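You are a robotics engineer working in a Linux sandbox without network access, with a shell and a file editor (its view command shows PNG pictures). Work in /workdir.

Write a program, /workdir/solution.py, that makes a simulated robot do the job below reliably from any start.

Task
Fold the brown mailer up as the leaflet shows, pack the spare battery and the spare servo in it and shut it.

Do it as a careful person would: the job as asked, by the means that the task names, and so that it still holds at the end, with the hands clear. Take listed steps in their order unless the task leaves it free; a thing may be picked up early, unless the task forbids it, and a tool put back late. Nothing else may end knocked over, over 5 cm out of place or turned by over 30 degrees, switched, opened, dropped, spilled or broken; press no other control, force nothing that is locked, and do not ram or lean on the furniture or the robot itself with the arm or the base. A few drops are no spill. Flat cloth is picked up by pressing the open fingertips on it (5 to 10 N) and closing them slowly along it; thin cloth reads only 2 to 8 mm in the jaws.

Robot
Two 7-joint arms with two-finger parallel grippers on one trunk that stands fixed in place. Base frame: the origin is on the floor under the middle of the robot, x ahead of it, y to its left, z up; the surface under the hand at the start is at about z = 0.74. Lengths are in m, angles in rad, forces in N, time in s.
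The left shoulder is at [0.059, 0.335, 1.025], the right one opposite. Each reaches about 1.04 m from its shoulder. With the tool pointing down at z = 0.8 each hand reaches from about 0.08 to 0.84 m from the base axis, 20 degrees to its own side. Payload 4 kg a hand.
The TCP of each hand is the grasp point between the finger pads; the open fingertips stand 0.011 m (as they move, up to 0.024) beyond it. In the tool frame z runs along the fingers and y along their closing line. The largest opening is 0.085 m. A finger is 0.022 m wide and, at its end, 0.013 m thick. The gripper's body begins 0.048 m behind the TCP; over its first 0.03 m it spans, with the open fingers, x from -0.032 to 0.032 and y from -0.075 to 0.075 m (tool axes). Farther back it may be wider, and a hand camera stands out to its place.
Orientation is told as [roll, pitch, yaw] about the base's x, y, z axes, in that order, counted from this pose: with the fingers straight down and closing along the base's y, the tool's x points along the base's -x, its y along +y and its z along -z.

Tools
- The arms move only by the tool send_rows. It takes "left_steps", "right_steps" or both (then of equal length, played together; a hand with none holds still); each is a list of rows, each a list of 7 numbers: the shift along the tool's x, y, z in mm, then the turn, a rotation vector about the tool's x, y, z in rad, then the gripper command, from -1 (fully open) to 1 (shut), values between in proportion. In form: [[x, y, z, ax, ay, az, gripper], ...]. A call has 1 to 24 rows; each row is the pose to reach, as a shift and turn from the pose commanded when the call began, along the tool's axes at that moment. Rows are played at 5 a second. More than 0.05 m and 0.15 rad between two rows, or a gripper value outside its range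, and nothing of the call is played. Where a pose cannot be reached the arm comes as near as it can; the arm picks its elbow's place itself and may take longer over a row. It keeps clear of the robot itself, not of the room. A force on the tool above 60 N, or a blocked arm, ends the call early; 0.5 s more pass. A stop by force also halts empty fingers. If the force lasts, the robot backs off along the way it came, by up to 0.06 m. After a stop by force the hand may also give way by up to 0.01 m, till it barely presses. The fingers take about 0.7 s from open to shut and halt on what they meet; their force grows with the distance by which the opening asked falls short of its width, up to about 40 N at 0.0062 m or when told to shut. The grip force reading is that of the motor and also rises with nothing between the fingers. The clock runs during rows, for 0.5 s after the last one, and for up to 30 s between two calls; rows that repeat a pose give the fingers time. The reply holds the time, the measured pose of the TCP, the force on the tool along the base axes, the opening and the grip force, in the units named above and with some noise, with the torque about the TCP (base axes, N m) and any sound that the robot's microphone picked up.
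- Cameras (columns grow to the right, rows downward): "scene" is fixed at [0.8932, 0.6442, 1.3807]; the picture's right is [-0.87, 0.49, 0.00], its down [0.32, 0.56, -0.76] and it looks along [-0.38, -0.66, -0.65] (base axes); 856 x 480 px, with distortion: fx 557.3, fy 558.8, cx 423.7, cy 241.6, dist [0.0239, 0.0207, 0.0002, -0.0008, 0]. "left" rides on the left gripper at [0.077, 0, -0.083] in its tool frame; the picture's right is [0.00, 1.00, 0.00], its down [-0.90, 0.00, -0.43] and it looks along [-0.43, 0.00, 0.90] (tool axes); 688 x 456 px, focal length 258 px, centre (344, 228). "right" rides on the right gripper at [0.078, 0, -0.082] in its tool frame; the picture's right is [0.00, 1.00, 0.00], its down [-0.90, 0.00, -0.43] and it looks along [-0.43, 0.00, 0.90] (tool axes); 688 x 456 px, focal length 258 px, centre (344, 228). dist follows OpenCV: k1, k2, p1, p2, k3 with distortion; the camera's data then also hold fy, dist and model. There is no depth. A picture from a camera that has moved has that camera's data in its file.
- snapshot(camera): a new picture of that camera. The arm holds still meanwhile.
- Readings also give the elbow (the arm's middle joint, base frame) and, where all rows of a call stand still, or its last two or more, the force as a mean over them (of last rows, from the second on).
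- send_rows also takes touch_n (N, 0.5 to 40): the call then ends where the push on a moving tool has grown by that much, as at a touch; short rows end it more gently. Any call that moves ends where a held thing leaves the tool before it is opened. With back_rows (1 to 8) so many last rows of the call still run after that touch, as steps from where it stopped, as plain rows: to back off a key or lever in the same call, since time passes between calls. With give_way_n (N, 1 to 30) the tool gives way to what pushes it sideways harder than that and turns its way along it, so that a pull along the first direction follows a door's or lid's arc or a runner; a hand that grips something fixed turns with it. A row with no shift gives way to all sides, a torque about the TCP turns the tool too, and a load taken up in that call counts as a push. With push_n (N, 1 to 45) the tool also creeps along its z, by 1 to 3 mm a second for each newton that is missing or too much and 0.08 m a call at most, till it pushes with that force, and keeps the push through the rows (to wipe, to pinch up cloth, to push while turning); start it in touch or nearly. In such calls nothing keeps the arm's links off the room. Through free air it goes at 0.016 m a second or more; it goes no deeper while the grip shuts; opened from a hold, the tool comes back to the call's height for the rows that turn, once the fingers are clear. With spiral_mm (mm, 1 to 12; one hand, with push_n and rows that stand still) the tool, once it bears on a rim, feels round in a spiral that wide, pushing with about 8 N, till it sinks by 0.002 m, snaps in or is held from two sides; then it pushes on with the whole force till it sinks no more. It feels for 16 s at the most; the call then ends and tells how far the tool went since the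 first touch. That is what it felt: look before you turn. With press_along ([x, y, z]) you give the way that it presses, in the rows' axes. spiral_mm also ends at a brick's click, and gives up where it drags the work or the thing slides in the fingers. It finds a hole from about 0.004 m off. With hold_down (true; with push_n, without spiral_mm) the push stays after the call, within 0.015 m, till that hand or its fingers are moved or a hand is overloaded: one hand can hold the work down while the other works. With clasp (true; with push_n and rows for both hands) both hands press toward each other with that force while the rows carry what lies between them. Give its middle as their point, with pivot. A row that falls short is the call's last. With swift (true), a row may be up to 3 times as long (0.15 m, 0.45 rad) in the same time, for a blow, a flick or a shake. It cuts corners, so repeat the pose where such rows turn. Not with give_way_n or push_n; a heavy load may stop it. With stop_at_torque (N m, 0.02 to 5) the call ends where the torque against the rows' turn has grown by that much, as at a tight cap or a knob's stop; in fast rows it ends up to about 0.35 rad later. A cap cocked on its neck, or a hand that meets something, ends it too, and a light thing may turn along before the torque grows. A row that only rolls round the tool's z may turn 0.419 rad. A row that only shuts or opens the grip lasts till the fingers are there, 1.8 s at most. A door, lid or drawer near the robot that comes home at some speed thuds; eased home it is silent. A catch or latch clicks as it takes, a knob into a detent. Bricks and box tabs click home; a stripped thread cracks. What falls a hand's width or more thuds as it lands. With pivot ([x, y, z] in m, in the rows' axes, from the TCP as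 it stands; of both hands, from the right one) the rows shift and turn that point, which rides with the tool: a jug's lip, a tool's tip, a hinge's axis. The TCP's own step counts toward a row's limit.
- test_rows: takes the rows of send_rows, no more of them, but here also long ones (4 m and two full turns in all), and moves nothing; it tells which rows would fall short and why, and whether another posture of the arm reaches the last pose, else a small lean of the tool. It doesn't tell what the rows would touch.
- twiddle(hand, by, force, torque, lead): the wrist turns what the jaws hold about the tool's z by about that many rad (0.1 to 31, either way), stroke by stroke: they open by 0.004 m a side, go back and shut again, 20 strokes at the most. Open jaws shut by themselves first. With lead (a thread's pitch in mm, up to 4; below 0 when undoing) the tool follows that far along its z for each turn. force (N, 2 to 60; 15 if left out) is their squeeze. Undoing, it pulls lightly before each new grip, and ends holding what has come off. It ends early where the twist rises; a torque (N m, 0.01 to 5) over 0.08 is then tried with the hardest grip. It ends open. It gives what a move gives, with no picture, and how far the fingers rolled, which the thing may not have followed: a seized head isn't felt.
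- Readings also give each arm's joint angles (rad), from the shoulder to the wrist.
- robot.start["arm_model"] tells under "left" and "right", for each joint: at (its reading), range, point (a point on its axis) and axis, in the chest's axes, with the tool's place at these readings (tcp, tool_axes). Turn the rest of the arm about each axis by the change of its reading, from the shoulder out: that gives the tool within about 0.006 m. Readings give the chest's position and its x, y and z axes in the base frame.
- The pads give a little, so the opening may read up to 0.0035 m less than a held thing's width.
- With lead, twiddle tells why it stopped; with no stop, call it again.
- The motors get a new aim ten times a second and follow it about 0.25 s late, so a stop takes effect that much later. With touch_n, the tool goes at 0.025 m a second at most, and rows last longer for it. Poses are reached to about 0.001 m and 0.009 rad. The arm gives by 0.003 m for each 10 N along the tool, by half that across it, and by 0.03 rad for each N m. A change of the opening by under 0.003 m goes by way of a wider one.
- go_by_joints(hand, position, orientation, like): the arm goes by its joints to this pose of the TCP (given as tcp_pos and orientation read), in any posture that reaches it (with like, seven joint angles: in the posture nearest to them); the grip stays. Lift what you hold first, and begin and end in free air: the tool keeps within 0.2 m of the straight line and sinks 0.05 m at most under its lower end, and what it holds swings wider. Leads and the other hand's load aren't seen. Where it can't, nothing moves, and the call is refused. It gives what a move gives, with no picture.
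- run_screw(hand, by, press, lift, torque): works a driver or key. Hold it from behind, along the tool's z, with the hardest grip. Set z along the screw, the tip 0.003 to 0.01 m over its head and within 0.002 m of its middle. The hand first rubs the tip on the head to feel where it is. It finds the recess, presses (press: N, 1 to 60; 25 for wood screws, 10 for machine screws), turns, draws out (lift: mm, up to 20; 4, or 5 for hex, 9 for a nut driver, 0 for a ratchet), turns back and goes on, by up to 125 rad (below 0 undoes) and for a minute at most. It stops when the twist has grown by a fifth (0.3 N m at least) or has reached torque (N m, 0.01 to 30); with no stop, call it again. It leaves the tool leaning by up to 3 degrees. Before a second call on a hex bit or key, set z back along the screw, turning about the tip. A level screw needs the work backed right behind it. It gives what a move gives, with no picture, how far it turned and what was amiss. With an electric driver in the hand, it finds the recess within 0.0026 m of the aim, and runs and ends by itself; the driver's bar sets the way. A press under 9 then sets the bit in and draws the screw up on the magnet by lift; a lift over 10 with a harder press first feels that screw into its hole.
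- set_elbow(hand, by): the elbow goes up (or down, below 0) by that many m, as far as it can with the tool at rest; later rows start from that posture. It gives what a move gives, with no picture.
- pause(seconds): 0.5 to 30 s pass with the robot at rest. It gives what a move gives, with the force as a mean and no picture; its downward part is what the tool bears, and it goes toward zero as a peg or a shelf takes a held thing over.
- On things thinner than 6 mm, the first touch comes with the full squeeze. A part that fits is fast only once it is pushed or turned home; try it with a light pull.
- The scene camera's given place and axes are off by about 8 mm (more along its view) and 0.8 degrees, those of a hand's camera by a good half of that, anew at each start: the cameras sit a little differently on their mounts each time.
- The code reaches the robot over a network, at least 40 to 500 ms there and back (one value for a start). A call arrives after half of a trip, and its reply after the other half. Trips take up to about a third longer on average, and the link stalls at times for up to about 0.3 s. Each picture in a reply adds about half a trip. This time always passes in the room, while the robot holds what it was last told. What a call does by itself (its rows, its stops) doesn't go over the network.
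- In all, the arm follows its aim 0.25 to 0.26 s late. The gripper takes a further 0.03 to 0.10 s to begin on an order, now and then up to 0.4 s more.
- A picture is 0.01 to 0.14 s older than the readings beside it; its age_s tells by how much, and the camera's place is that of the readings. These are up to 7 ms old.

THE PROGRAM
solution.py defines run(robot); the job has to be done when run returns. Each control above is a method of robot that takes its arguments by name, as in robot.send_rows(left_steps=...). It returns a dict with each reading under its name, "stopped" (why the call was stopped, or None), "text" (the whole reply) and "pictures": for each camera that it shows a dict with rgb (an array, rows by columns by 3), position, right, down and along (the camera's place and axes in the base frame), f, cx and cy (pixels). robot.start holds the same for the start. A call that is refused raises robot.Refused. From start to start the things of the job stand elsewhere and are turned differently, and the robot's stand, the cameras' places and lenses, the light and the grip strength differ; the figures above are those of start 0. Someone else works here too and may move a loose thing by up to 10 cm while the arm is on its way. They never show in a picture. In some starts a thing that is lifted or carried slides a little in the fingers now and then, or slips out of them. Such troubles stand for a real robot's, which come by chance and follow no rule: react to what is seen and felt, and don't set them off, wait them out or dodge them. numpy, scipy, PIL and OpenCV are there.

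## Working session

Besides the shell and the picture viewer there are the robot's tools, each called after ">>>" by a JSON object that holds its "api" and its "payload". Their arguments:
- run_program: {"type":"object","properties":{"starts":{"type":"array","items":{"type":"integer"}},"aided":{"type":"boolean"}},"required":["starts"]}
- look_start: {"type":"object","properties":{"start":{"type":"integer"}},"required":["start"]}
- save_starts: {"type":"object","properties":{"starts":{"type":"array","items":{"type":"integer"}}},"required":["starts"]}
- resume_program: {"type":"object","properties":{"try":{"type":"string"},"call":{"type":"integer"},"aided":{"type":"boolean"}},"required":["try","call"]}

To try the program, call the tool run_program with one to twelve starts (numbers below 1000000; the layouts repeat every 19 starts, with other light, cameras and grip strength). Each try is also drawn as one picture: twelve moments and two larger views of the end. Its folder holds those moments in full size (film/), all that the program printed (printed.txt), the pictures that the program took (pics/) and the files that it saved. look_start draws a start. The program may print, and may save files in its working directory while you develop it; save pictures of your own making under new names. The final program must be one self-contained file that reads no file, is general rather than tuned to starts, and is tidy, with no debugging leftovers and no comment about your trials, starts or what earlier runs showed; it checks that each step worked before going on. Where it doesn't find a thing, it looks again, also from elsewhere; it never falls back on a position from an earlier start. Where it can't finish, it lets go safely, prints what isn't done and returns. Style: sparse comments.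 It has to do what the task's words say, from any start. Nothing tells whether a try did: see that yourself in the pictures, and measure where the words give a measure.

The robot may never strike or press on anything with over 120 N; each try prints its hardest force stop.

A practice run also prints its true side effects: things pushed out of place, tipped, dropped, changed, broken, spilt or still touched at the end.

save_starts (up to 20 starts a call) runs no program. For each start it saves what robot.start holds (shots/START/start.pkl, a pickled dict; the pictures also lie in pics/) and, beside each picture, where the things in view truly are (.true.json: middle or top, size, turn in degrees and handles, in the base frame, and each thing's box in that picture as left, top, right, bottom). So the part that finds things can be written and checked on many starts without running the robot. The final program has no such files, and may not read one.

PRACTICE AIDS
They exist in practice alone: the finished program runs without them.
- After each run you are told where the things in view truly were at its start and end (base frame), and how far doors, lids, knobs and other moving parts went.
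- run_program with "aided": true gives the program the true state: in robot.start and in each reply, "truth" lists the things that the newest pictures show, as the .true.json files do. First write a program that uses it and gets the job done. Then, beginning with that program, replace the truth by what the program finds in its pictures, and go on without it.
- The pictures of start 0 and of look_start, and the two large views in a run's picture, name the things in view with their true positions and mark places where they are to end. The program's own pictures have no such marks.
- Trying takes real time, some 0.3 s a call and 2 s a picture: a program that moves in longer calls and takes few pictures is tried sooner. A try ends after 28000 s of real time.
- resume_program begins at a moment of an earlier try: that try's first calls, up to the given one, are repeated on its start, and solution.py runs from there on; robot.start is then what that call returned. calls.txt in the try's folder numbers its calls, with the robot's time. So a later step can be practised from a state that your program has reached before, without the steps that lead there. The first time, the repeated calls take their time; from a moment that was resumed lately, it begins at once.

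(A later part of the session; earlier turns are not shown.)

View /workdir/tmp/a.png

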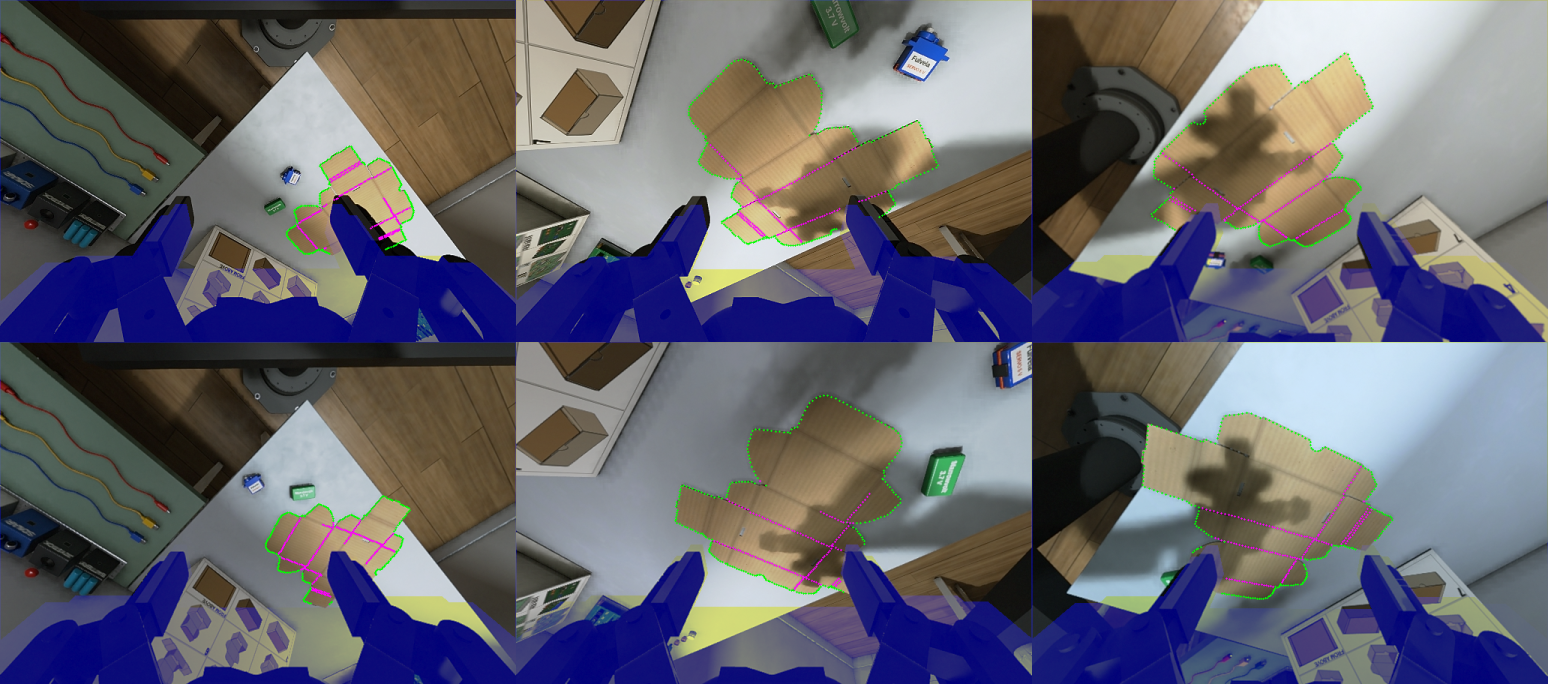

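```bash
cd /workdir && ls && cat b.sh && wc -l src/*.py dev/*.py && cat src/a_geometry.py src/b_arms.py
```

```text
__pycache__
b.sh
dev
mk.sh
pics
runs
shots
solution.py
src
start0
tmp
#!/bin/bash
cd /workdir; F=""; for n in "$@"; do F="$F dev/$n.py"; done; cat src/*.py $F > solution.py; python3 -m py_compile solution.py && python3 -m pyflakes solution.py 2>/dev/null
  133 src/a_geometry.py
  154 src/b_arms.py
  104 src/c_blank.py
  150 src/d_sight.py
   15 dev/e1.py
   16 dev/e10.py
   44 dev/e11.py
    9 dev/e12.py
   43 dev/e13.py
   20 dev/e14.py
   12 dev/e15.py
    3 dev/e16.py
    6 dev/e17.py
    3 dev/e18.py
   15 dev/e19.py
   20 dev/e2.py
    6 dev/e20.py
   13 dev/e21.py
    5 dev/e22.py
   10 dev/e23.py
   26 dev/e3.py
    9 dev/e4.py
   18 dev/e5.py
   35 dev/e6.py
   16 dev/e7.py
   23 dev/e8.py
   32 dev/e9.py
  146 dev/lib0.py
   81 dev/lib1.py
   49 dev/lib2.py
   75 dev/lib3.py
   93 dev/lib4.py
   37 dev/model.py
   22 dev/off.py
   22 dev/probe.py
   19 dev/s1.py
   54 dev/sim.py
 1538 total
"""Folds the brown mailer, packs the battery and the servo in it and shuts it.

Lengths are in mm and angles in degrees. The mailer's frame has its origin under the middle
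of its floor, x to the right and y toward the lid. A side is +1 for right and -1 for left,
for the hands as for the flaps. A pose is (TCP position, tool axes, finger gap).
"""
import itertools
import re

import cv2
import numpy as np
from scipy.spatial.transform import Rotation

X, Y, Z = np.eye(3)
RIGHT, LEFT = SIDES = 1, -1
NAME = {RIGHT: 'right', LEFT: 'left'}
DOWN = np.diag([-1., 1., -1.])
TIP = np.array([(i * x, j * y, z) for x, y, z in ((11, 6.5, 0), (7.5, 13, -6)) for i in SIDES for j in SIDES])


class Failed(Exception):
    pass


def V(*a):
    return np.array(a, float)


def cosd(a):
    return np.cos(np.radians(a))


def sind(a):
    return np.sin(np.radians(a))


def wrap(a):
    return (a + 180) % 360 - 180


def norm(v):
    return float(np.linalg.norm(v))


def unit(v):
    return np.asarray(v, float) / norm(v)


def rotvec(v):
    return cv2.Rodrigues(np.asarray(v, float))[0]


def rot(axis, a):
    return rotvec(unit(axis) * np.radians(a))


def turn_of(R):
    return Rotation.from_matrix(R).as_rotvec()


def sweep(a, b, step):
    return list(np.linspace(a, b, int(np.ceil(abs(b - a) / step)) + 1))


def keyed(keys, step):
    """Keyframes filled in so that their first three numbers change by small steps."""
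    keys = np.array(keys, float)
    out = [keys[0]]
    for a, b in zip(keys, keys[1:]):
        n = int(max(1, np.ceil(np.abs(b - a)[:3].sum() / step)))
        out += [a + (b - a) * k / n for k in range(1, n + 1)]
    return out


class Frame:
    def __init__(self, x, y, yaw, z):
        self.origin, self.yaw, self.R = V(x, y, z), yaw, rot(Z, yaw)

    def to_base(self, p):
        return self.origin + np.asarray(p, float) @ self.R.T

    def from_base(self, p):
        return (p - self.origin) @ self.R

    def pose(self, pose):
        return self.to_base(pose[0]), self.R @ pose[1], pose[2]

    def moved(self, dx, dy, dyaw=0, dz=0):
        return Frame(self.origin[0] + dx, self.origin[1] + dy, self.yaw + dyaw, self.origin[2] + dz)


def hand(heading, lean_x=0, lean_y=0, side=RIGHT):
    """Tool axes with the camera's side at this heading and the wrist leaning toward +x, +y; mirrored for LEFT."""
    if side == LEFT:
        heading, lean_x = 180 - heading, -lean_x
    return rotvec(np.radians([-lean_y, lean_x, 0])) @ rot(Z, heading - 180) @ DOWN


def heading_and_lean(R):
    axis = np.cross(Z, -R[:, 2])
    lean = axis * np.arctan2(norm(axis), -R[2, 2]) / max(norm(axis), 1e-9)
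    x = rotvec(-lean) @ R[:, 0]
    return np.degrees(np.arctan2(x[1], x[0])), lean


def tip_length(gap):
    return float(np.interp(gap, [0, 10, 20, 40, 60, 85], [24, 24.3, 24.1, 22.5, 19, 11]))


def put(tip, R, gap=0, at=(0, 0)):
    """The pose that brings the point `at` of the fingertips' plane to `tip`."""
    return np.array(tip, float) - R @ V(at[0], at[1], tip_length(gap)), R, gap


def shifted(pose, *by):
    return pose[0] + V(*by), pose[1], pose[2]


def opened(pose, gap):
    return pose[0], pose[1], gap


def hand_boxes(gap):
    """The hand's bulk as boxes in tool axes."""
    t, g = tip_length(gap), gap / 2
    finger = [(11, g, g + 6.5, t - 37.5, t), (7.5, g + 6.5, g + 13, t - 39, t - 6), (13.5, g + 1, g + 31, t - 58, t - 39),
              (19.5, max(2, g - 12), g + 16, -60, t - 45), (19.5, 42, 75, -98, -36)]
    boxes = [((-x, s * y0, z0), (x, s * y1, z1)) for s in SIDES for x, y0, y1, z0, z1 in finger]
    boxes += [((-32, -42, -100), (32, 42, -48)), ((-44, -44, -330), (44, 44, -100)),
              ((36, -15, -128), (101, 15, -82)), ((36, -46, -195), (88, 46, -150))]
    return np.array([list(itertools.product(*zip(*box))) for box in boxes], float)


class Chain:
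    """One arm's kinematics, for telling which way its wrist has to turn."""
    REST = V(-.2, .4, -.5, 1.6, .2, 1.3, 0)

    def __init__(self, start, side):
        model, chest = start['arm_model'][NAME[side]], V(*start['chest position']) * 1000
        self.at, self.limits = np.array(model['at']), np.array(model['range'])
        self.points = np.array(model['point']) * 1000 + chest
        self.axes = [unit(a) for a in model['axis']]
        self.tcp = np.array(model['tcp']) * 1000 + chest
        self.R = rotvec(turn_of(np.array(model['tool_axes']).T))
        self.shoulder = self.points[1]

    def forward(self, q):
        R, t, points, axes = np.eye(3), np.zeros(3), [], []
        for point, axis, angle in zip(self.points, self.axes, q - self.at):
            points.append(R @ point + t)
            axes.append(R @ axis)
            R = R @ rotvec(axis * angle)
            t = points[-1] - R @ point
        return R @ self.tcp + t, R @ self.R, np.array(points), np.array(axes)

    def follow(self, q, poses, steps=3):
        q = np.array(q, float)
        for (p, R, _), _ in itertools.product(poses, range(steps)):
            tcp, tool, points, axes = self.forward(q)
            J = np.vstack([np.cross(axes, tcp - points).T / 300, axes.T])
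            inverse = J.T @ np.linalg.inv(J @ J.T + 1e-2 * np.eye(6))
            pull = V(.1, 0, .1, 0, .1, 0, 0) * (self.REST - q)
            dq = inverse @ (np.r_[(p - tcp) / 300, turn_of(R @ tool.T)] - J @ pull) + pull
            q += dq / max(1, 2 * np.abs(dq).max())
        return q

    def stretch(self, p, R):
        return np.linalg.norm(p - 311 * R[:, 2] - self.shoulder, axis=-1)


class Arms:
    def __init__(self, robot):
        self.robot, self.reply, self.aim, self.heard = robot, robot.start, {}, ''
        self.chain = {s: Chain(robot.start, s) for s in SIDES}
        for s in SIDES:
            self.aim[s] = self.pose(s)

    def read(self, s, what):
        return np.array(self.reply[NAME[s] + '_' + what], float)

    def force(self, s):
        return self.read(s, 'ft_force')

    def gap(self, s):
        return float(self.read(s, 'finger_gap')) * 1000

    def pose(self, s):
        R = Rotation.from_euler('xyz', self.read(s, 'orientation')).as_matrix() @ DOWN
        return self.read(s, 'tcp_pos') * 1000, R, min(85, self.gap(s))

    def tip(self, s):
        p, R, gap = self.pose(s)
        return p + R[:, 2] * tip_length(gap)

    def sync(self, s):
        self.aim[s] = opened(self.pose(s), self.aim[s][2])

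    def wait(self, seconds):
        self.reply = self.robot.pause(seconds=seconds)

    def fill(self, paths, step):
        """Rows for the hands in step with each other; a shorter path waits at its end."""
        rows, last = {s: [] for s in paths}, {s: self.aim[s] for s in paths}
        for i in range(max(map(len, paths.values()))):
            goal = {s: path[min(i, len(path) - 1)] for s, path in paths.items()}
            turn = {s: turn_of(last[s][1].T @ goal[s][1]) for s in paths}
            n = int(max(max(norm(goal[s][0] - last[s][0]) / step, norm(turn[s]) / .14) for s in paths)) + 1
            for s, k in itertools.product(paths, np.arange(1, n + 1) / n):
                (p0, R0, g0), (p1, _, g1) = last[s], goal[s]
                rows[s].append((p0 + (p1 - p0) * k, R0 @ rotvec(turn[s] * k), g0 + (g1 - g0) * k))
            last = goal
        return rows

    def steps(self, rows):
        return {NAME[s] + '_steps': [[*map(float, self.aim[s][1].T @ (p - self.aim[s][0])),
                                      *map(float, turn_of(self.aim[s][1].T @ R)), float(np.clip(1 - gap / 42.5, -1, 1))]
                                     for p, R, gap in path] for s, path in rows.items()}

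    def play(self, paths, step=25, **options):
        """Runs the hands through their poses; returns why it ended early, if it did."""
        rows, self.heard = self.fill(paths, step), ''
        while any(rows.values()):
            batch = {s: path[:24] for s, path in rows.items()}
            self.reply = self.robot.send_rows(**self.steps(batch), **options)
            text, stopped = self.reply['text'], self.reply['stopped']
            self.heard += ' '.join(line for line in text.splitlines() if line.startswith('heard'))
            self.aim.update({s: path[-1] for s, path in batch.items()})
            stopped = stopped or next((why for why in ('out of reach', 'as much as was asked') if why in text), None)
            if stopped or 'push_n' in options:
                for s in rows:
                    self.sync(s)
            if stopped and ('held thing left' not in stopped or options):
                return stopped
            if stopped:
                done = max(1, int(re.search(r'row (\d+)', stopped).group(1)) - 1)
                rest = {s: path[done:] or path[-1:] for s, path in rows.items()}
                rows = self.fill(rest, 48)
            else:
                rows = {s: path[24:] for s, path in rows.items()}
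        return None

    def glide(self, s, goal, top, spin):
        """Up to `top`, across while turning, and down to the goal."""
        (p0, R0, g0), (p1, R1, g1) = self.aim[s], goal
        (a0, lean0), (a1, lean1) = heading_and_lean(R0), heading_and_lean(R1)
        turn, top = wrap(a1 - a0) + 360 * spin, max(top, p0[2], p1[2])
        a, b = V(*p0[:2], top), V(*p1[:2], top)
        n = int(max(norm(b - a) / 42, (abs(np.radians(turn)) + norm(lean1 - lean0)) / .135)) + 1
        path = [(V(*p0[:2], z), R0, g0) for z in sweep(p0[2], top, 42)[1:]]
        path += [(a + (b - a) * k, rotvec(lean0 + (lean1 - lean0) * k) @ hand(a0 + turn * k), g0 + (g1 - g0) * k)
                 for k in np.arange(1, n + 1) / n]
        return path + [(V(*p1[:2], z), R1, g1) for z in sweep(top, p1[2], 35)[1:]]

    def reach(self, goals, top=0):
        """Moves through free air, turning each hand the way that its last joint allows."""
        paths = {}
        for s, goal in goals.items():
            paths[s] = self.glide(s, goal, top, 0)
            roll = self.chain[s].follow(self.read(s, 'joint angles'), paths[s][::-2][::-1])[6]
            if abs(roll) > np.pi:
                paths[s] = self.glide(s, goal, top, -s * int(np.sign(roll)))
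        stopped = self.play(paths, 48)
        if stopped == 'out of reach':
            stopped = self.play({s: self.glide(s, goal, top, 0) for s, goal in goals.items()}, 48)
        if stopped:
            raise Failed('a hand did not get to its place: ' + stopped)

    def bear(self, s, force):
        """Pushes straight down and keeps that push while the other hand works."""
        self.play({s: [self.aim[s]] * 8}, push_n=force, hold_down=True, press_along=(-Z @ self.aim[s][1]).tolist())

    def lift(self, *sides, by=60, gap=None):
        """Takes the load off, opens if asked to, and rises."""
        paths = {}
        for s in sides:
            load = self.force(s) * (norm(self.force(s)) > 3)
            free = shifted(self.aim[s], *load * V(.8, .8, .4))
            paths[s] = [shifted(self.aim[s], *load * V(.4, .4, .2)), free, free]
            if gap is not None:
                free = opened(free, gap)
                paths[s] += [free, free]
            paths[s] += [shifted(free, 0, 0, z) for z in (4, 12, by)]
        self.play(paths)
        for s in sides:
            self.sync(s)
```

```bash
cd /workdir && cat src/c_blank.py src/d_sight.py
```

```text
def arc(x, y, radius, a, b):
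    return [(x + radius * cosd(k), y + radius * sind(k)) for k in np.linspace(a, b, 5)]


def cut_panels():
    """name: (parent, point on the crease, its direction, outline) in the flat blank."""
    def both(half):
        return half + [(-x, y) for x, y in half[::-1]]

    panels = {'floor': (None, (0, 0), (1, 0), both([(78.3, -46.5), (78.3, 46.5)])),
              'front': ('floor', (0, -46.5), (-1, 0), both(arc(0, -98.5, 10, 90, 0) + [(75, -98.5), (75, -46.5)])),
              'back': ('floor', (0, 46.5), (1, 0), both([(75, 46.5), (75, 99.6)])),
              'lid': ('back', (0, 99.6), (1, 0), both([(67.3, 99.6), (67.3, 189.1)])),
              'tuck': ('lid', (0, 189.1), (1, 0), both([(62, 189.1)] + arc(40, 213.5, 22, 0, 90)))}
    ear = [(75, 49), (113, 49), (117, 53), (117, 81.5), (92, 96.5), (75, 97.5)]
    paired = {'front ear': ('front', 75, [(x, -y) for x, y in ear[::-1]]),
              'back ear': ('back', 75, ear),
              'outer': ('floor', 78.3, [(78.3, -48), (131.3, -48), (131.3, 48), (78.3, 48)]),
              'top': ('outer', 131.3, [(131.3, -44), (138.2, -44), (138.2, 44), (131.3, 44)]),
              'inner': ('top', 138.2, [(138.2, -44), (189, -41), (189, -9), (191.5, -8), (191.5, 8), (189, 9),
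                                       (189, 41), (138.2, 44)]),
              'wing': ('lid', 67.3, [(67.3, 102), (76, 104), (85, 109), (94, 117), (102, 127), (111.3, 143),
                                     (111.3, 167), (67.3, 182)])}
    for s, (name, (parent, x, outline)) in itertools.product(SIDES, paired.items()):
        panels[name, s] = ((parent, s) if parent in paired else parent, (s * x, 0), (0, -s),
                           [(s * a, b) for a, b in outline[::s]])
    return panels


class Blank:
    """The card as panels 3 mm thick, hinged at half their thickness."""
    PANELS = cut_panels()
    NAMES = list(PANELS)

    def __init__(self):
        self.label = np.full((1000, 1000), -1, 'i2')
        self.moves = np.eye(len(self.NAMES), dtype=bool)
        self.parent, rim = [], []
        for k, (parent, _, _, outline) in enumerate(self.PANELS.values()):
            self.parent.append(self.NAMES.index(parent) if parent else 0)
            self.moves[k] |= self.moves[self.parent[k]]
            corners = np.array(outline)
            cv2.fillPoly(self.label, [np.round(corners * 2 + 500).astype('i4')], k)
            for a, b in zip(corners, np.roll(corners, -1, 0)):
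                n = int(norm(b - a) / 5 + .3)
                rim += [(*(a + (b - a) * (i + .5) / n), 1.5, *unit(b - a), 0, k) for i in range(n)]
        rim = np.array(rim)
        self.points, self.along, self.owner = rim[:, :3], rim[:, 3:6], rim[:, 6].astype(int)
        self.outward = np.cross(self.along, Z)
        self.pivots = np.array([(*p[1], 1.5) for p in self.PANELS.values()])
        self.axes = np.array([(*p[2], 0.) for p in self.PANELS.values()])

    def fold(self, angles):
        """Each panel's rotation and shift from its place in the flat blank."""
        R, t = [np.eye(3)], [np.zeros(3)]
        for k, name in enumerate(self.NAMES[1:], 1):
            up = self.parent[k]
            R.append(R[up] @ rotvec(self.axes[k] * np.radians(angles.get(name, 0))))
            t.append(R[up] @ self.pivots[k] + t[up] - R[k] @ self.pivots[k])
        return np.array(R), np.array(t)

    def first_hit(self, R, t, eye, points):
        """Where the rays from the eye through the points meet card, as a share of the way to the points."""
        e = np.einsum('kj,kji->ki', eye - t, R)[:, None]
        d = (points - eye) @ R
        share = (1.5 - e[..., 2]) / np.where(abs(d[..., 2]) < 1e-6, 1e-6, d[..., 2])
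        u, v = np.clip((e[..., :2] + share[..., None] * d[..., :2]) * 2 + 500.5, 0, 999).astype(int).transpose(2, 0, 1)
        hit = (self.label[v, u] == np.arange(len(R))[:, None]) & (share > 0)
        return np.where(hit, share, np.inf).min(0)

    def edges(self, angles, eye, only=None):
        """Panel edges in sight of the eye: points, outward directions, panels and whether no card is behind."""
        R, t = self.fold(angles)
        pick = np.ones(len(self.owner), bool) if only is None else self.moves[self.owner][:, only].any(1)
        owner = self.owner[pick]
        middle, along, outward = (np.einsum('nij,nj->ni', R[owner], v[pick]) for v in (self.points, self.along, self.outward))
        middle, normal = middle + t[owner], R[owner][:, :, 2]
        ray = middle - eye
        distance = np.linalg.norm(ray, axis=1)
        across = np.cross(ray, along)
        length = np.linalg.norm(across, axis=1)
        across *= (np.sign((across * outward).sum(1)) / (length + 1e-9))[:, None]
        near, outer = -np.sign((ray * normal).sum(1)), np.sign((across * normal).sum(1))
        points = middle + normal * (1.5 * (near + RIM_SHARE * (outer - near)))[:, None]
        seen = (self.first_hit(R, t, eye, points) > 1 - 4 / distance) & (length > .3 * distance)
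        beyond = np.min([self.first_hit(R, t, eye, points + across * (1.5 + distance * k)[:, None]) for k in (.008, .02)], 0)
        seen &= beyond > 1 + 4 / distance
        return points[seen], across[seen], owner[seen], np.isinf(beyond[seen])

    def levers(self, angles, points, owner, creases):
        """How the points move for a degree at each of these creases."""
        R, t = self.fold(angles)
        return [np.radians(np.cross(R[k] @ self.axes[k], points - R[k] @ self.pivots[k] - t[k]))
                * self.moves[owner, k][:, None] for k in creases]

    def footprint(self, angles):
        R, t = self.fold(angles)
        return np.einsum('nij,nj->ni', R[self.owner], self.points) + t[self.owner]


RIM_SHARE = .5
BLANK = Blank()


def sample(image, uv):
    uv = np.asarray(uv, 'f4')
    return cv2.remap(image, uv[..., 0], uv[..., 1], cv2.INTER_LINEAR, borderMode=cv2.BORDER_REPLICATE)


def blur(image, sigma):
    return cv2.GaussianBlur(image, (0, 0), sigma)


def warmth(rgb):
    return np.log((rgb[..., 0] + 5) / (rgb[..., 2] + 5))


class View:
    """A hand camera's picture. `mount` is that camera's shared correction: shift and turn in its own axes."""

    def __init__(self, picture, side, mount, hands):
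        self.rgb = np.asarray(picture['rgb'], 'f4')
        self.side, self.mount = side, mount
        self.f, self.centre = picture['f'], V(picture['cx'], picture['cy']) - .5
        self.given = V(*picture['position']) * 1000, rotvec(turn_of(np.array([picture[k] for k in ('right', 'down', 'along')]).T))
        self.update()
        covered = np.zeros(self.rgb.shape[:2], 'u1')
        for p, R, gap in hands:
            for box in hand_boxes(gap) @ R.T + p:
                uv, depth = self.project(np.linspace(box[::2], box[1::2], 9).reshape(-1, 3))
                if (depth > 12).sum() > 2:
                    cv2.fillConvexPoly(covered, cv2.convexHull(np.round(uv[depth > 12]).astype('i4')), 1)
        covered[[0, -1]], covered[:, [0, -1]] = 1, 1
        self.room = cv2.distanceTransform(1 - covered, cv2.DIST_L2, 3)

    def update(self):
        p, R = self.given
        self.eye, self.axes = p + R @ self.mount[:3], R @ rotvec(np.radians(self.mount[3:]))

    def project(self, points):
        q = (points - self.eye) @ self.axes
        return self.centre + self.f * q[..., :2] / np.maximum(q[..., 2:], 1), q[..., 2]

    def cast(self, uv, z):
        ray = np.c_[(uv - self.centre) / self.f, np.ones(len(uv))] @ self.axes.T
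        return self.eye + ray * ((z - self.eye[2]) / ray[:, 2])[:, None]

    def from_above(self, grid):
        """The picture's colours at these points of the room, and where it shows them."""
        uv, depth = self.project(grid)
        return sample(self.rgb, uv), (sample(self.room, uv) > 4) & (depth > 20)

    def edges(self, frame, angles, only=None):
        points, across, owner, free = BLANK.edges(angles, frame.from_base(self.eye), only)
        if not len(points):
            return points, across, owner, free, np.zeros((0, 2)), np.zeros((0, 2))
        uv, depth = self.project(frame.to_base(points))
        normal = self.project(frame.to_base(points + across))[0] - uv
        normal /= np.linalg.norm(normal, axis=1)[:, None] + 1e-9
        shown = (sample(self.room, uv[None])[0] > 5) & (depth > 25)
        return tuple(v[shown] for v in (points, across, owner, free, uv, normal))

    def find_outline(self, uv, normal, span):
        """How many pixels along its normal each point lies from a step out of card colour, and if there is one."""
        offsets = np.arange(-span - 3, span + 4)
        line = uv[:, None] + normal[:, None] * offsets[:, None]
        tangent = (normal[:, ::-1] * (1, -1))[:, None]
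        rgb = np.mean([sample(self.rgb, line + tangent * k) for k in (-2, -1, 0, 1, 2)], 0)
        warm, n, rows = warmth(rgb), 2 * span + 1, np.arange(len(uv))
        step = sum(warm[:, k:k + n] - warm[:, 6 - k:6 - k + n] for k in range(3)) / 3
        step *= sample(self.room, line)[:, 3:-3] > 2
        best = (np.minimum(step, .5 + step / 5) * (1 - .4 * (offsets[3:-3] / span) ** 2)).argmax(1)
        near = rgb[rows[:, None], best[:, None] + np.arange(7)]
        card = near[..., 0] - near[..., 2] * (near[:, 5:, 0].sum(1) / (near[:, 5:, 2].sum(1) + 1))[:, None]
        fall = np.maximum(-np.diff(card), 0) ** 2 + 1e-6
        return best - span + fall @ (np.arange(6) - 2.5) / fall.sum(1), step[rows, best] > .25


def fit(views, frame, angles, spread, spans=(14, 8, 5, 3, 3), calibrate=False):
    """Lays the model's outline on the pictures. `spread` tells how far each crease may be from its given angle.

    Returns the frame, the angles and the share of the outline that was found where the model has it.
    """
    creases = [BLANK.NAMES.index(name) for name in spread]
    mounts = {v.side: v.mount for v in views} if calibrate else {}
    prior = 1 / V(30, 30, 10, *spread.values(), *[5, 5, 5, .6, .6, .6] * len(mounts)) ** 2
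    n, angles, share = 3 + len(creases), dict(angles), 0
    change = np.r_[np.zeros(n), np.ravel(list(mounts.values()))]
    for span in spans:
        rows, misses, total = [], [], 0
        for view in views:
            points, across, owner, free, uv, normal = view.edges(frame, angles)
            if not free.any():
                continue
            points, across, owner, uv, normal = (v[free] for v in (points, across, owner, uv, normal))
            miss, found = view.find_outline(uv, normal, span)
            world, out = frame.to_base(points), across @ frame.R.T
            J = np.zeros((len(points), len(prior)))
            J[:, :2] = out[:, :2]
            J[:, 2:n] = np.transpose([(lever * across).sum(1) for lever in
                                      [np.radians(np.cross(Z, points))] + BLANK.levers(angles, points, owner, creases)])
            if calibrate:
                k = n + 6 * list(mounts).index(view.side)
                J[:, k:k + 6] = -np.c_[out @ view.axes, np.radians(np.cross(world - view.eye, out)) @ view.axes]
            rows.append((J * np.linalg.norm(view.project(world + out)[0] - uv, axis=1)[:, None])[found])
            misses.append(miss[found])
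            total += len(points)
        if not total:
            break
        J, miss, step = np.vstack(rows), np.concatenate(misses), np.zeros(len(prior))
        for scale in span * V(1, .7, .5, .35, .25, .25):
            weight = .1 / (1 + ((miss - J @ step) / scale) ** 2) ** 2
            step = np.linalg.solve(J.T * weight @ J + np.diag(prior), J.T @ (weight * miss) - prior * change)
        change += step
        frame = frame.moved(*step[:3])
        angles.update({name: angles.get(name, 0) + d for name, d in zip(spread, step[3:])})
        for mount, d in zip(mounts.values(), step[n:].reshape(-1, 6)):
            mount += d
        for view in views:
            view.update()
        share = (abs(miss - J @ step) < 1.5).sum() / max(total, 60)
    return frame, angles, share


def table_grid(z, cell):
    return np.stack([*np.meshgrid(np.arange(60., 1000, cell), np.arange(-560., 700, cell), indexing='ij'),
                     np.full((len(range(60, 1000, cell)), len(range(-560, 700, cell))), z)], -1)


def find_blank(views, z):
    """Searches the whole table for the flat blank's outline."""
    cell, half = 4, 64
    grid = table_grid(z, cell)
    slope, count = np.zeros((2, *grid.shape[:2]), 'f4'), 0
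    for view in views:
        rgb, shown = view.from_above(grid)
        step = np.array(np.gradient(blur(warmth(rgb), 1.5)))
        slope += step / np.maximum(np.hypot(*step), .12) * cv2.erode(shown.astype('u1'), np.ones((5, 5)))
        count = count + shown
    slope /= np.maximum(count, 1)
    points, across, _, free = BLANK.edges({}, V(0, 50, 1e4))
    found = []
    for yaw in range(-180, 180, 4):
        R = rot(Z, yaw)
        i, j = np.round(points[free] @ R.T / cell + half).astype(int).T[:2]
        kernel = np.zeros((2, 2 * half + 1, 2 * half + 1), 'f4')
        kernel[:, i, j] = -(across[free] @ R.T).T[:2]
        score = sum(cv2.filter2D(s, -1, k, borderType=cv2.BORDER_CONSTANT) for s, k in zip(slope, kernel))
        at = np.unravel_index(score.argmax(), score.shape)
        found.append((score[at] / free.sum(), *grid[at][:2], yaw))
    score, x, y, yaw = max(found)
    return Frame(x, y, yaw, z), score
```

```bash
cd /workdir && cat dev/probe.py dev/s1.py dev/off.py tmp/v1.py
```

```text
import builtins, pickle, time
np.set_printoptions(precision=1, suppress=True, linewidth=200)
def log(*a):
    with open('log.txt', 'a') as f: builtins.print(*a, file=f)
class Spy:
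    "dev only: records replies, truth and the hands' poses per picture"
    def __init__(s, robot): s.r = robot; s.start = robot.start; s.Refused = robot.Refused; s.last = robot.start; s.shots = []; s.T = {}; s.n = 0; s.tag = ''; s.note(robot.start)
    def note(s, r):
        for t in r.get('truth') or []: s.T[t['name'].replace('brown mailer ', '')] = dict(t, at=s.last['clock'])
    def __getattr__(s, name):
        def call(**kw):
            r = getattr(s.r, name)(**kw); s.n += 1
            if name == 'snapshot':
                s.note(r); cam = kw['camera']
                s.shots.append(dict(cam=cam, n=s.n, tag=s.tag, truth=r.get('truth'), pic={k: v for k, v in r['pictures'][cam].items() if k != 'rgb'},
                                    reply={k: v for k, v in s.last.items() if k not in ('pictures', 'text', 'truth', 'arm_model')}))
                pickle.dump(s.shots, open('shots.pkl', 'wb'))
            else:
                if name != 'test_rows': s.last = r
                open('replies.txt', 'a').write('--- %d %s %s %s\n%s\n' % (s.n, s.tag, name, {k: (len(v) if k.endswith('steps') else v) for k, v in kw.items()}, r['text']))
            return r
        return call
def run(robot):
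    robot = Spy(robot); arms = Arms(robot)
    def both(goals, top=0):
        for s in SIDES:
            log(NAME[s], 'guess', np.degrees(arms.chain[s].follow(arms.read(s, 'joint angles'), arms.glide(s, goals[s], top, 0)[::-2][::-1])))
        arms.reach(goals, top)
        for s in SIDES: robot.snapshot(camera=NAME[s]); log(NAME[s], 'got  ', np.degrees(arms.read(s, 'joint angles')))
    both({s: (V(340, -s * 190 + 40, 1090), hand(180), 85) for s in SIDES})
    both({s: (V(420, -s * 190 + 40, 1060), hand(180 - s * 90), 85) for s in SIDES})
    both({s: (V(500, -s * 170 + 40, 1030), hand(0), 85) for s in SIDES})
    m = robot.T['brown mailer']; F = Frame(m['centre'][0] * 1000, m['centre'][1] * 1000, m['yaw'], 740); c = F.to_base((0, 50, 0))
    both({s: (c + V(0, -s * 110, 190), hand(-s * 90, -8, -s * 8), 85) for s in SIDES})
    s = LEFT
    arms.reach({s: put(F.to_base((0, 0, 25)), hand(-s * 90)), -s: shifted(arms.aim[-s], 0, s * 100, 0)})
    for k in range(2):
        arms.play({s: [shifted(arms.aim[s], 0, 0, -35)]}, step=2, touch_n=3); arms.wait(.5)
        log('touch', arms.tip(s), arms.force(s), arms.reply['stopped'])
        arms.play({s: [shifted(arms.aim[s], 0, 0, 15)]})
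    arms.lift(s)
import glob,pickle,json,os,sys,time
for f in sorted(glob.glob('/workdir/src/*.py')): exec(compile(open(f).read(),f,'exec'))
np.set_printoptions(precision=1,suppress=True,linewidth=200)
def pose_of(reply,s):
    a=Arms.__new__(Arms); a.reply=reply; return a.pose(s)
def load(run):
    d=glob.glob('/workdir/runs/'+run)[0]; S=pickle.load(open(d+'/shots.pkl','rb')); fs=[f for f in sorted(glob.glob(d+'/pics/*.png'),key=lambda f:int(os.path.basename(f).split('_')[0])) if not os.path.basename(f).startswith('000')]
    for s,f in zip(S,fs[-len(S):]): s['file']=f; assert s['cam'] in f
    return S
def view_of(s,mounts):
    side=RIGHT if s['cam']=='right' else LEFT
    return View(dict(s['pic'],rgb=cv2.imread(s['file'])[...,::-1]),side,mounts[side],[pose_of(s['reply'],k) for k in SIDES])
def overlay(v,F,ang,k=1):
    im=cv2.resize(np.ascontiguousarray((255*(v.rgb[...,::-1]/255)**.8).astype('u1')),None,fx=k,fy=k); im[cv2.resize(v.room,None,fx=k,fy=k)==0,0]=120
    p,a,o,free,uv,n=v.edges(F,ang)
    for q,f in zip(uv,free): cv2.circle(im,tuple(np.round((q+.5)*k-.5).astype(int)),1,(0,255,0) if f else (255,0,255),-1)
    return im
def sheet(ims,cols=3,size=(516,342)):
    ims=[cv2.resize(i,size,interpolation=cv2.INTER_AREA) for i in ims]
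    while len(ims)%cols: ims.append(ims[0]*0)
    cv2.imwrite('/workdir/tmp/a.png',np.vstack([np.hstack(ims[i:i+cols]) for i in range(0,len(ims),cols)]))
def thing(T,n): return next((t for t in T if t['name']==n),None)
exec(open('/workdir/dev/off.py').read())
for k in range(19):
    s=pickle.load(open(f'/workdir/shots/{k}/start.pkl','rb')); M={q:np.zeros(6) for q in SIDES}
    vs=[View(s['pictures'][NAME[q]],q,M[q],[pose_of(s,j) for j in SIDES]) for q in SIDES]
    t0=time.time(); F,sc=find_blank(vs,740); t1=time.time(); F2,_,sh=fit(vs,F,{},{},calibrate=True)
    m=[thing(json.load(open(f))['things'],'brown mailer') for f in glob.glob(f'/workdir/shots/{k}/pics/*.true.json')]; m=[x for x in m if x][0]
    print(k,'%.2f'%sc,F.origin[:2]-V(*m['centre'][:2])*1000,wrap(F.yaw-m['yaw']),'->',F2.origin[:2]-V(*m['centre'][:2])*1000,'%.1f'%wrap(F2.yaw-m['yaw']),'share %.2f'%sh,'%.1fs %.1fs'%(t1-t0,time.time()-t1))
ims=[]
for run in ('056_start0','056_start9'):
    S=load(run); M={q:np.zeros(6) for q in SIDES}; vs=[view_of(s,M) for s in S]
    F,sc=find_blank(vs[:6],740); F,_,sh=fit(vs,F,{},{},(14,14,8,5,3,3,3),True); print(run,sc,F.origin,F.yaw,sh,M)
    for v in vs:
        G,_,sh=fit([v],F,{},{},(3,3)); print('   ',G.origin-F.origin,'%.2f %.2f'%(G.yaw-F.yaw,sh))
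    ims+=[overlay(v,F,{}) for v in (vs[0],vs[6],vs[7])]
sheet(ims)
```

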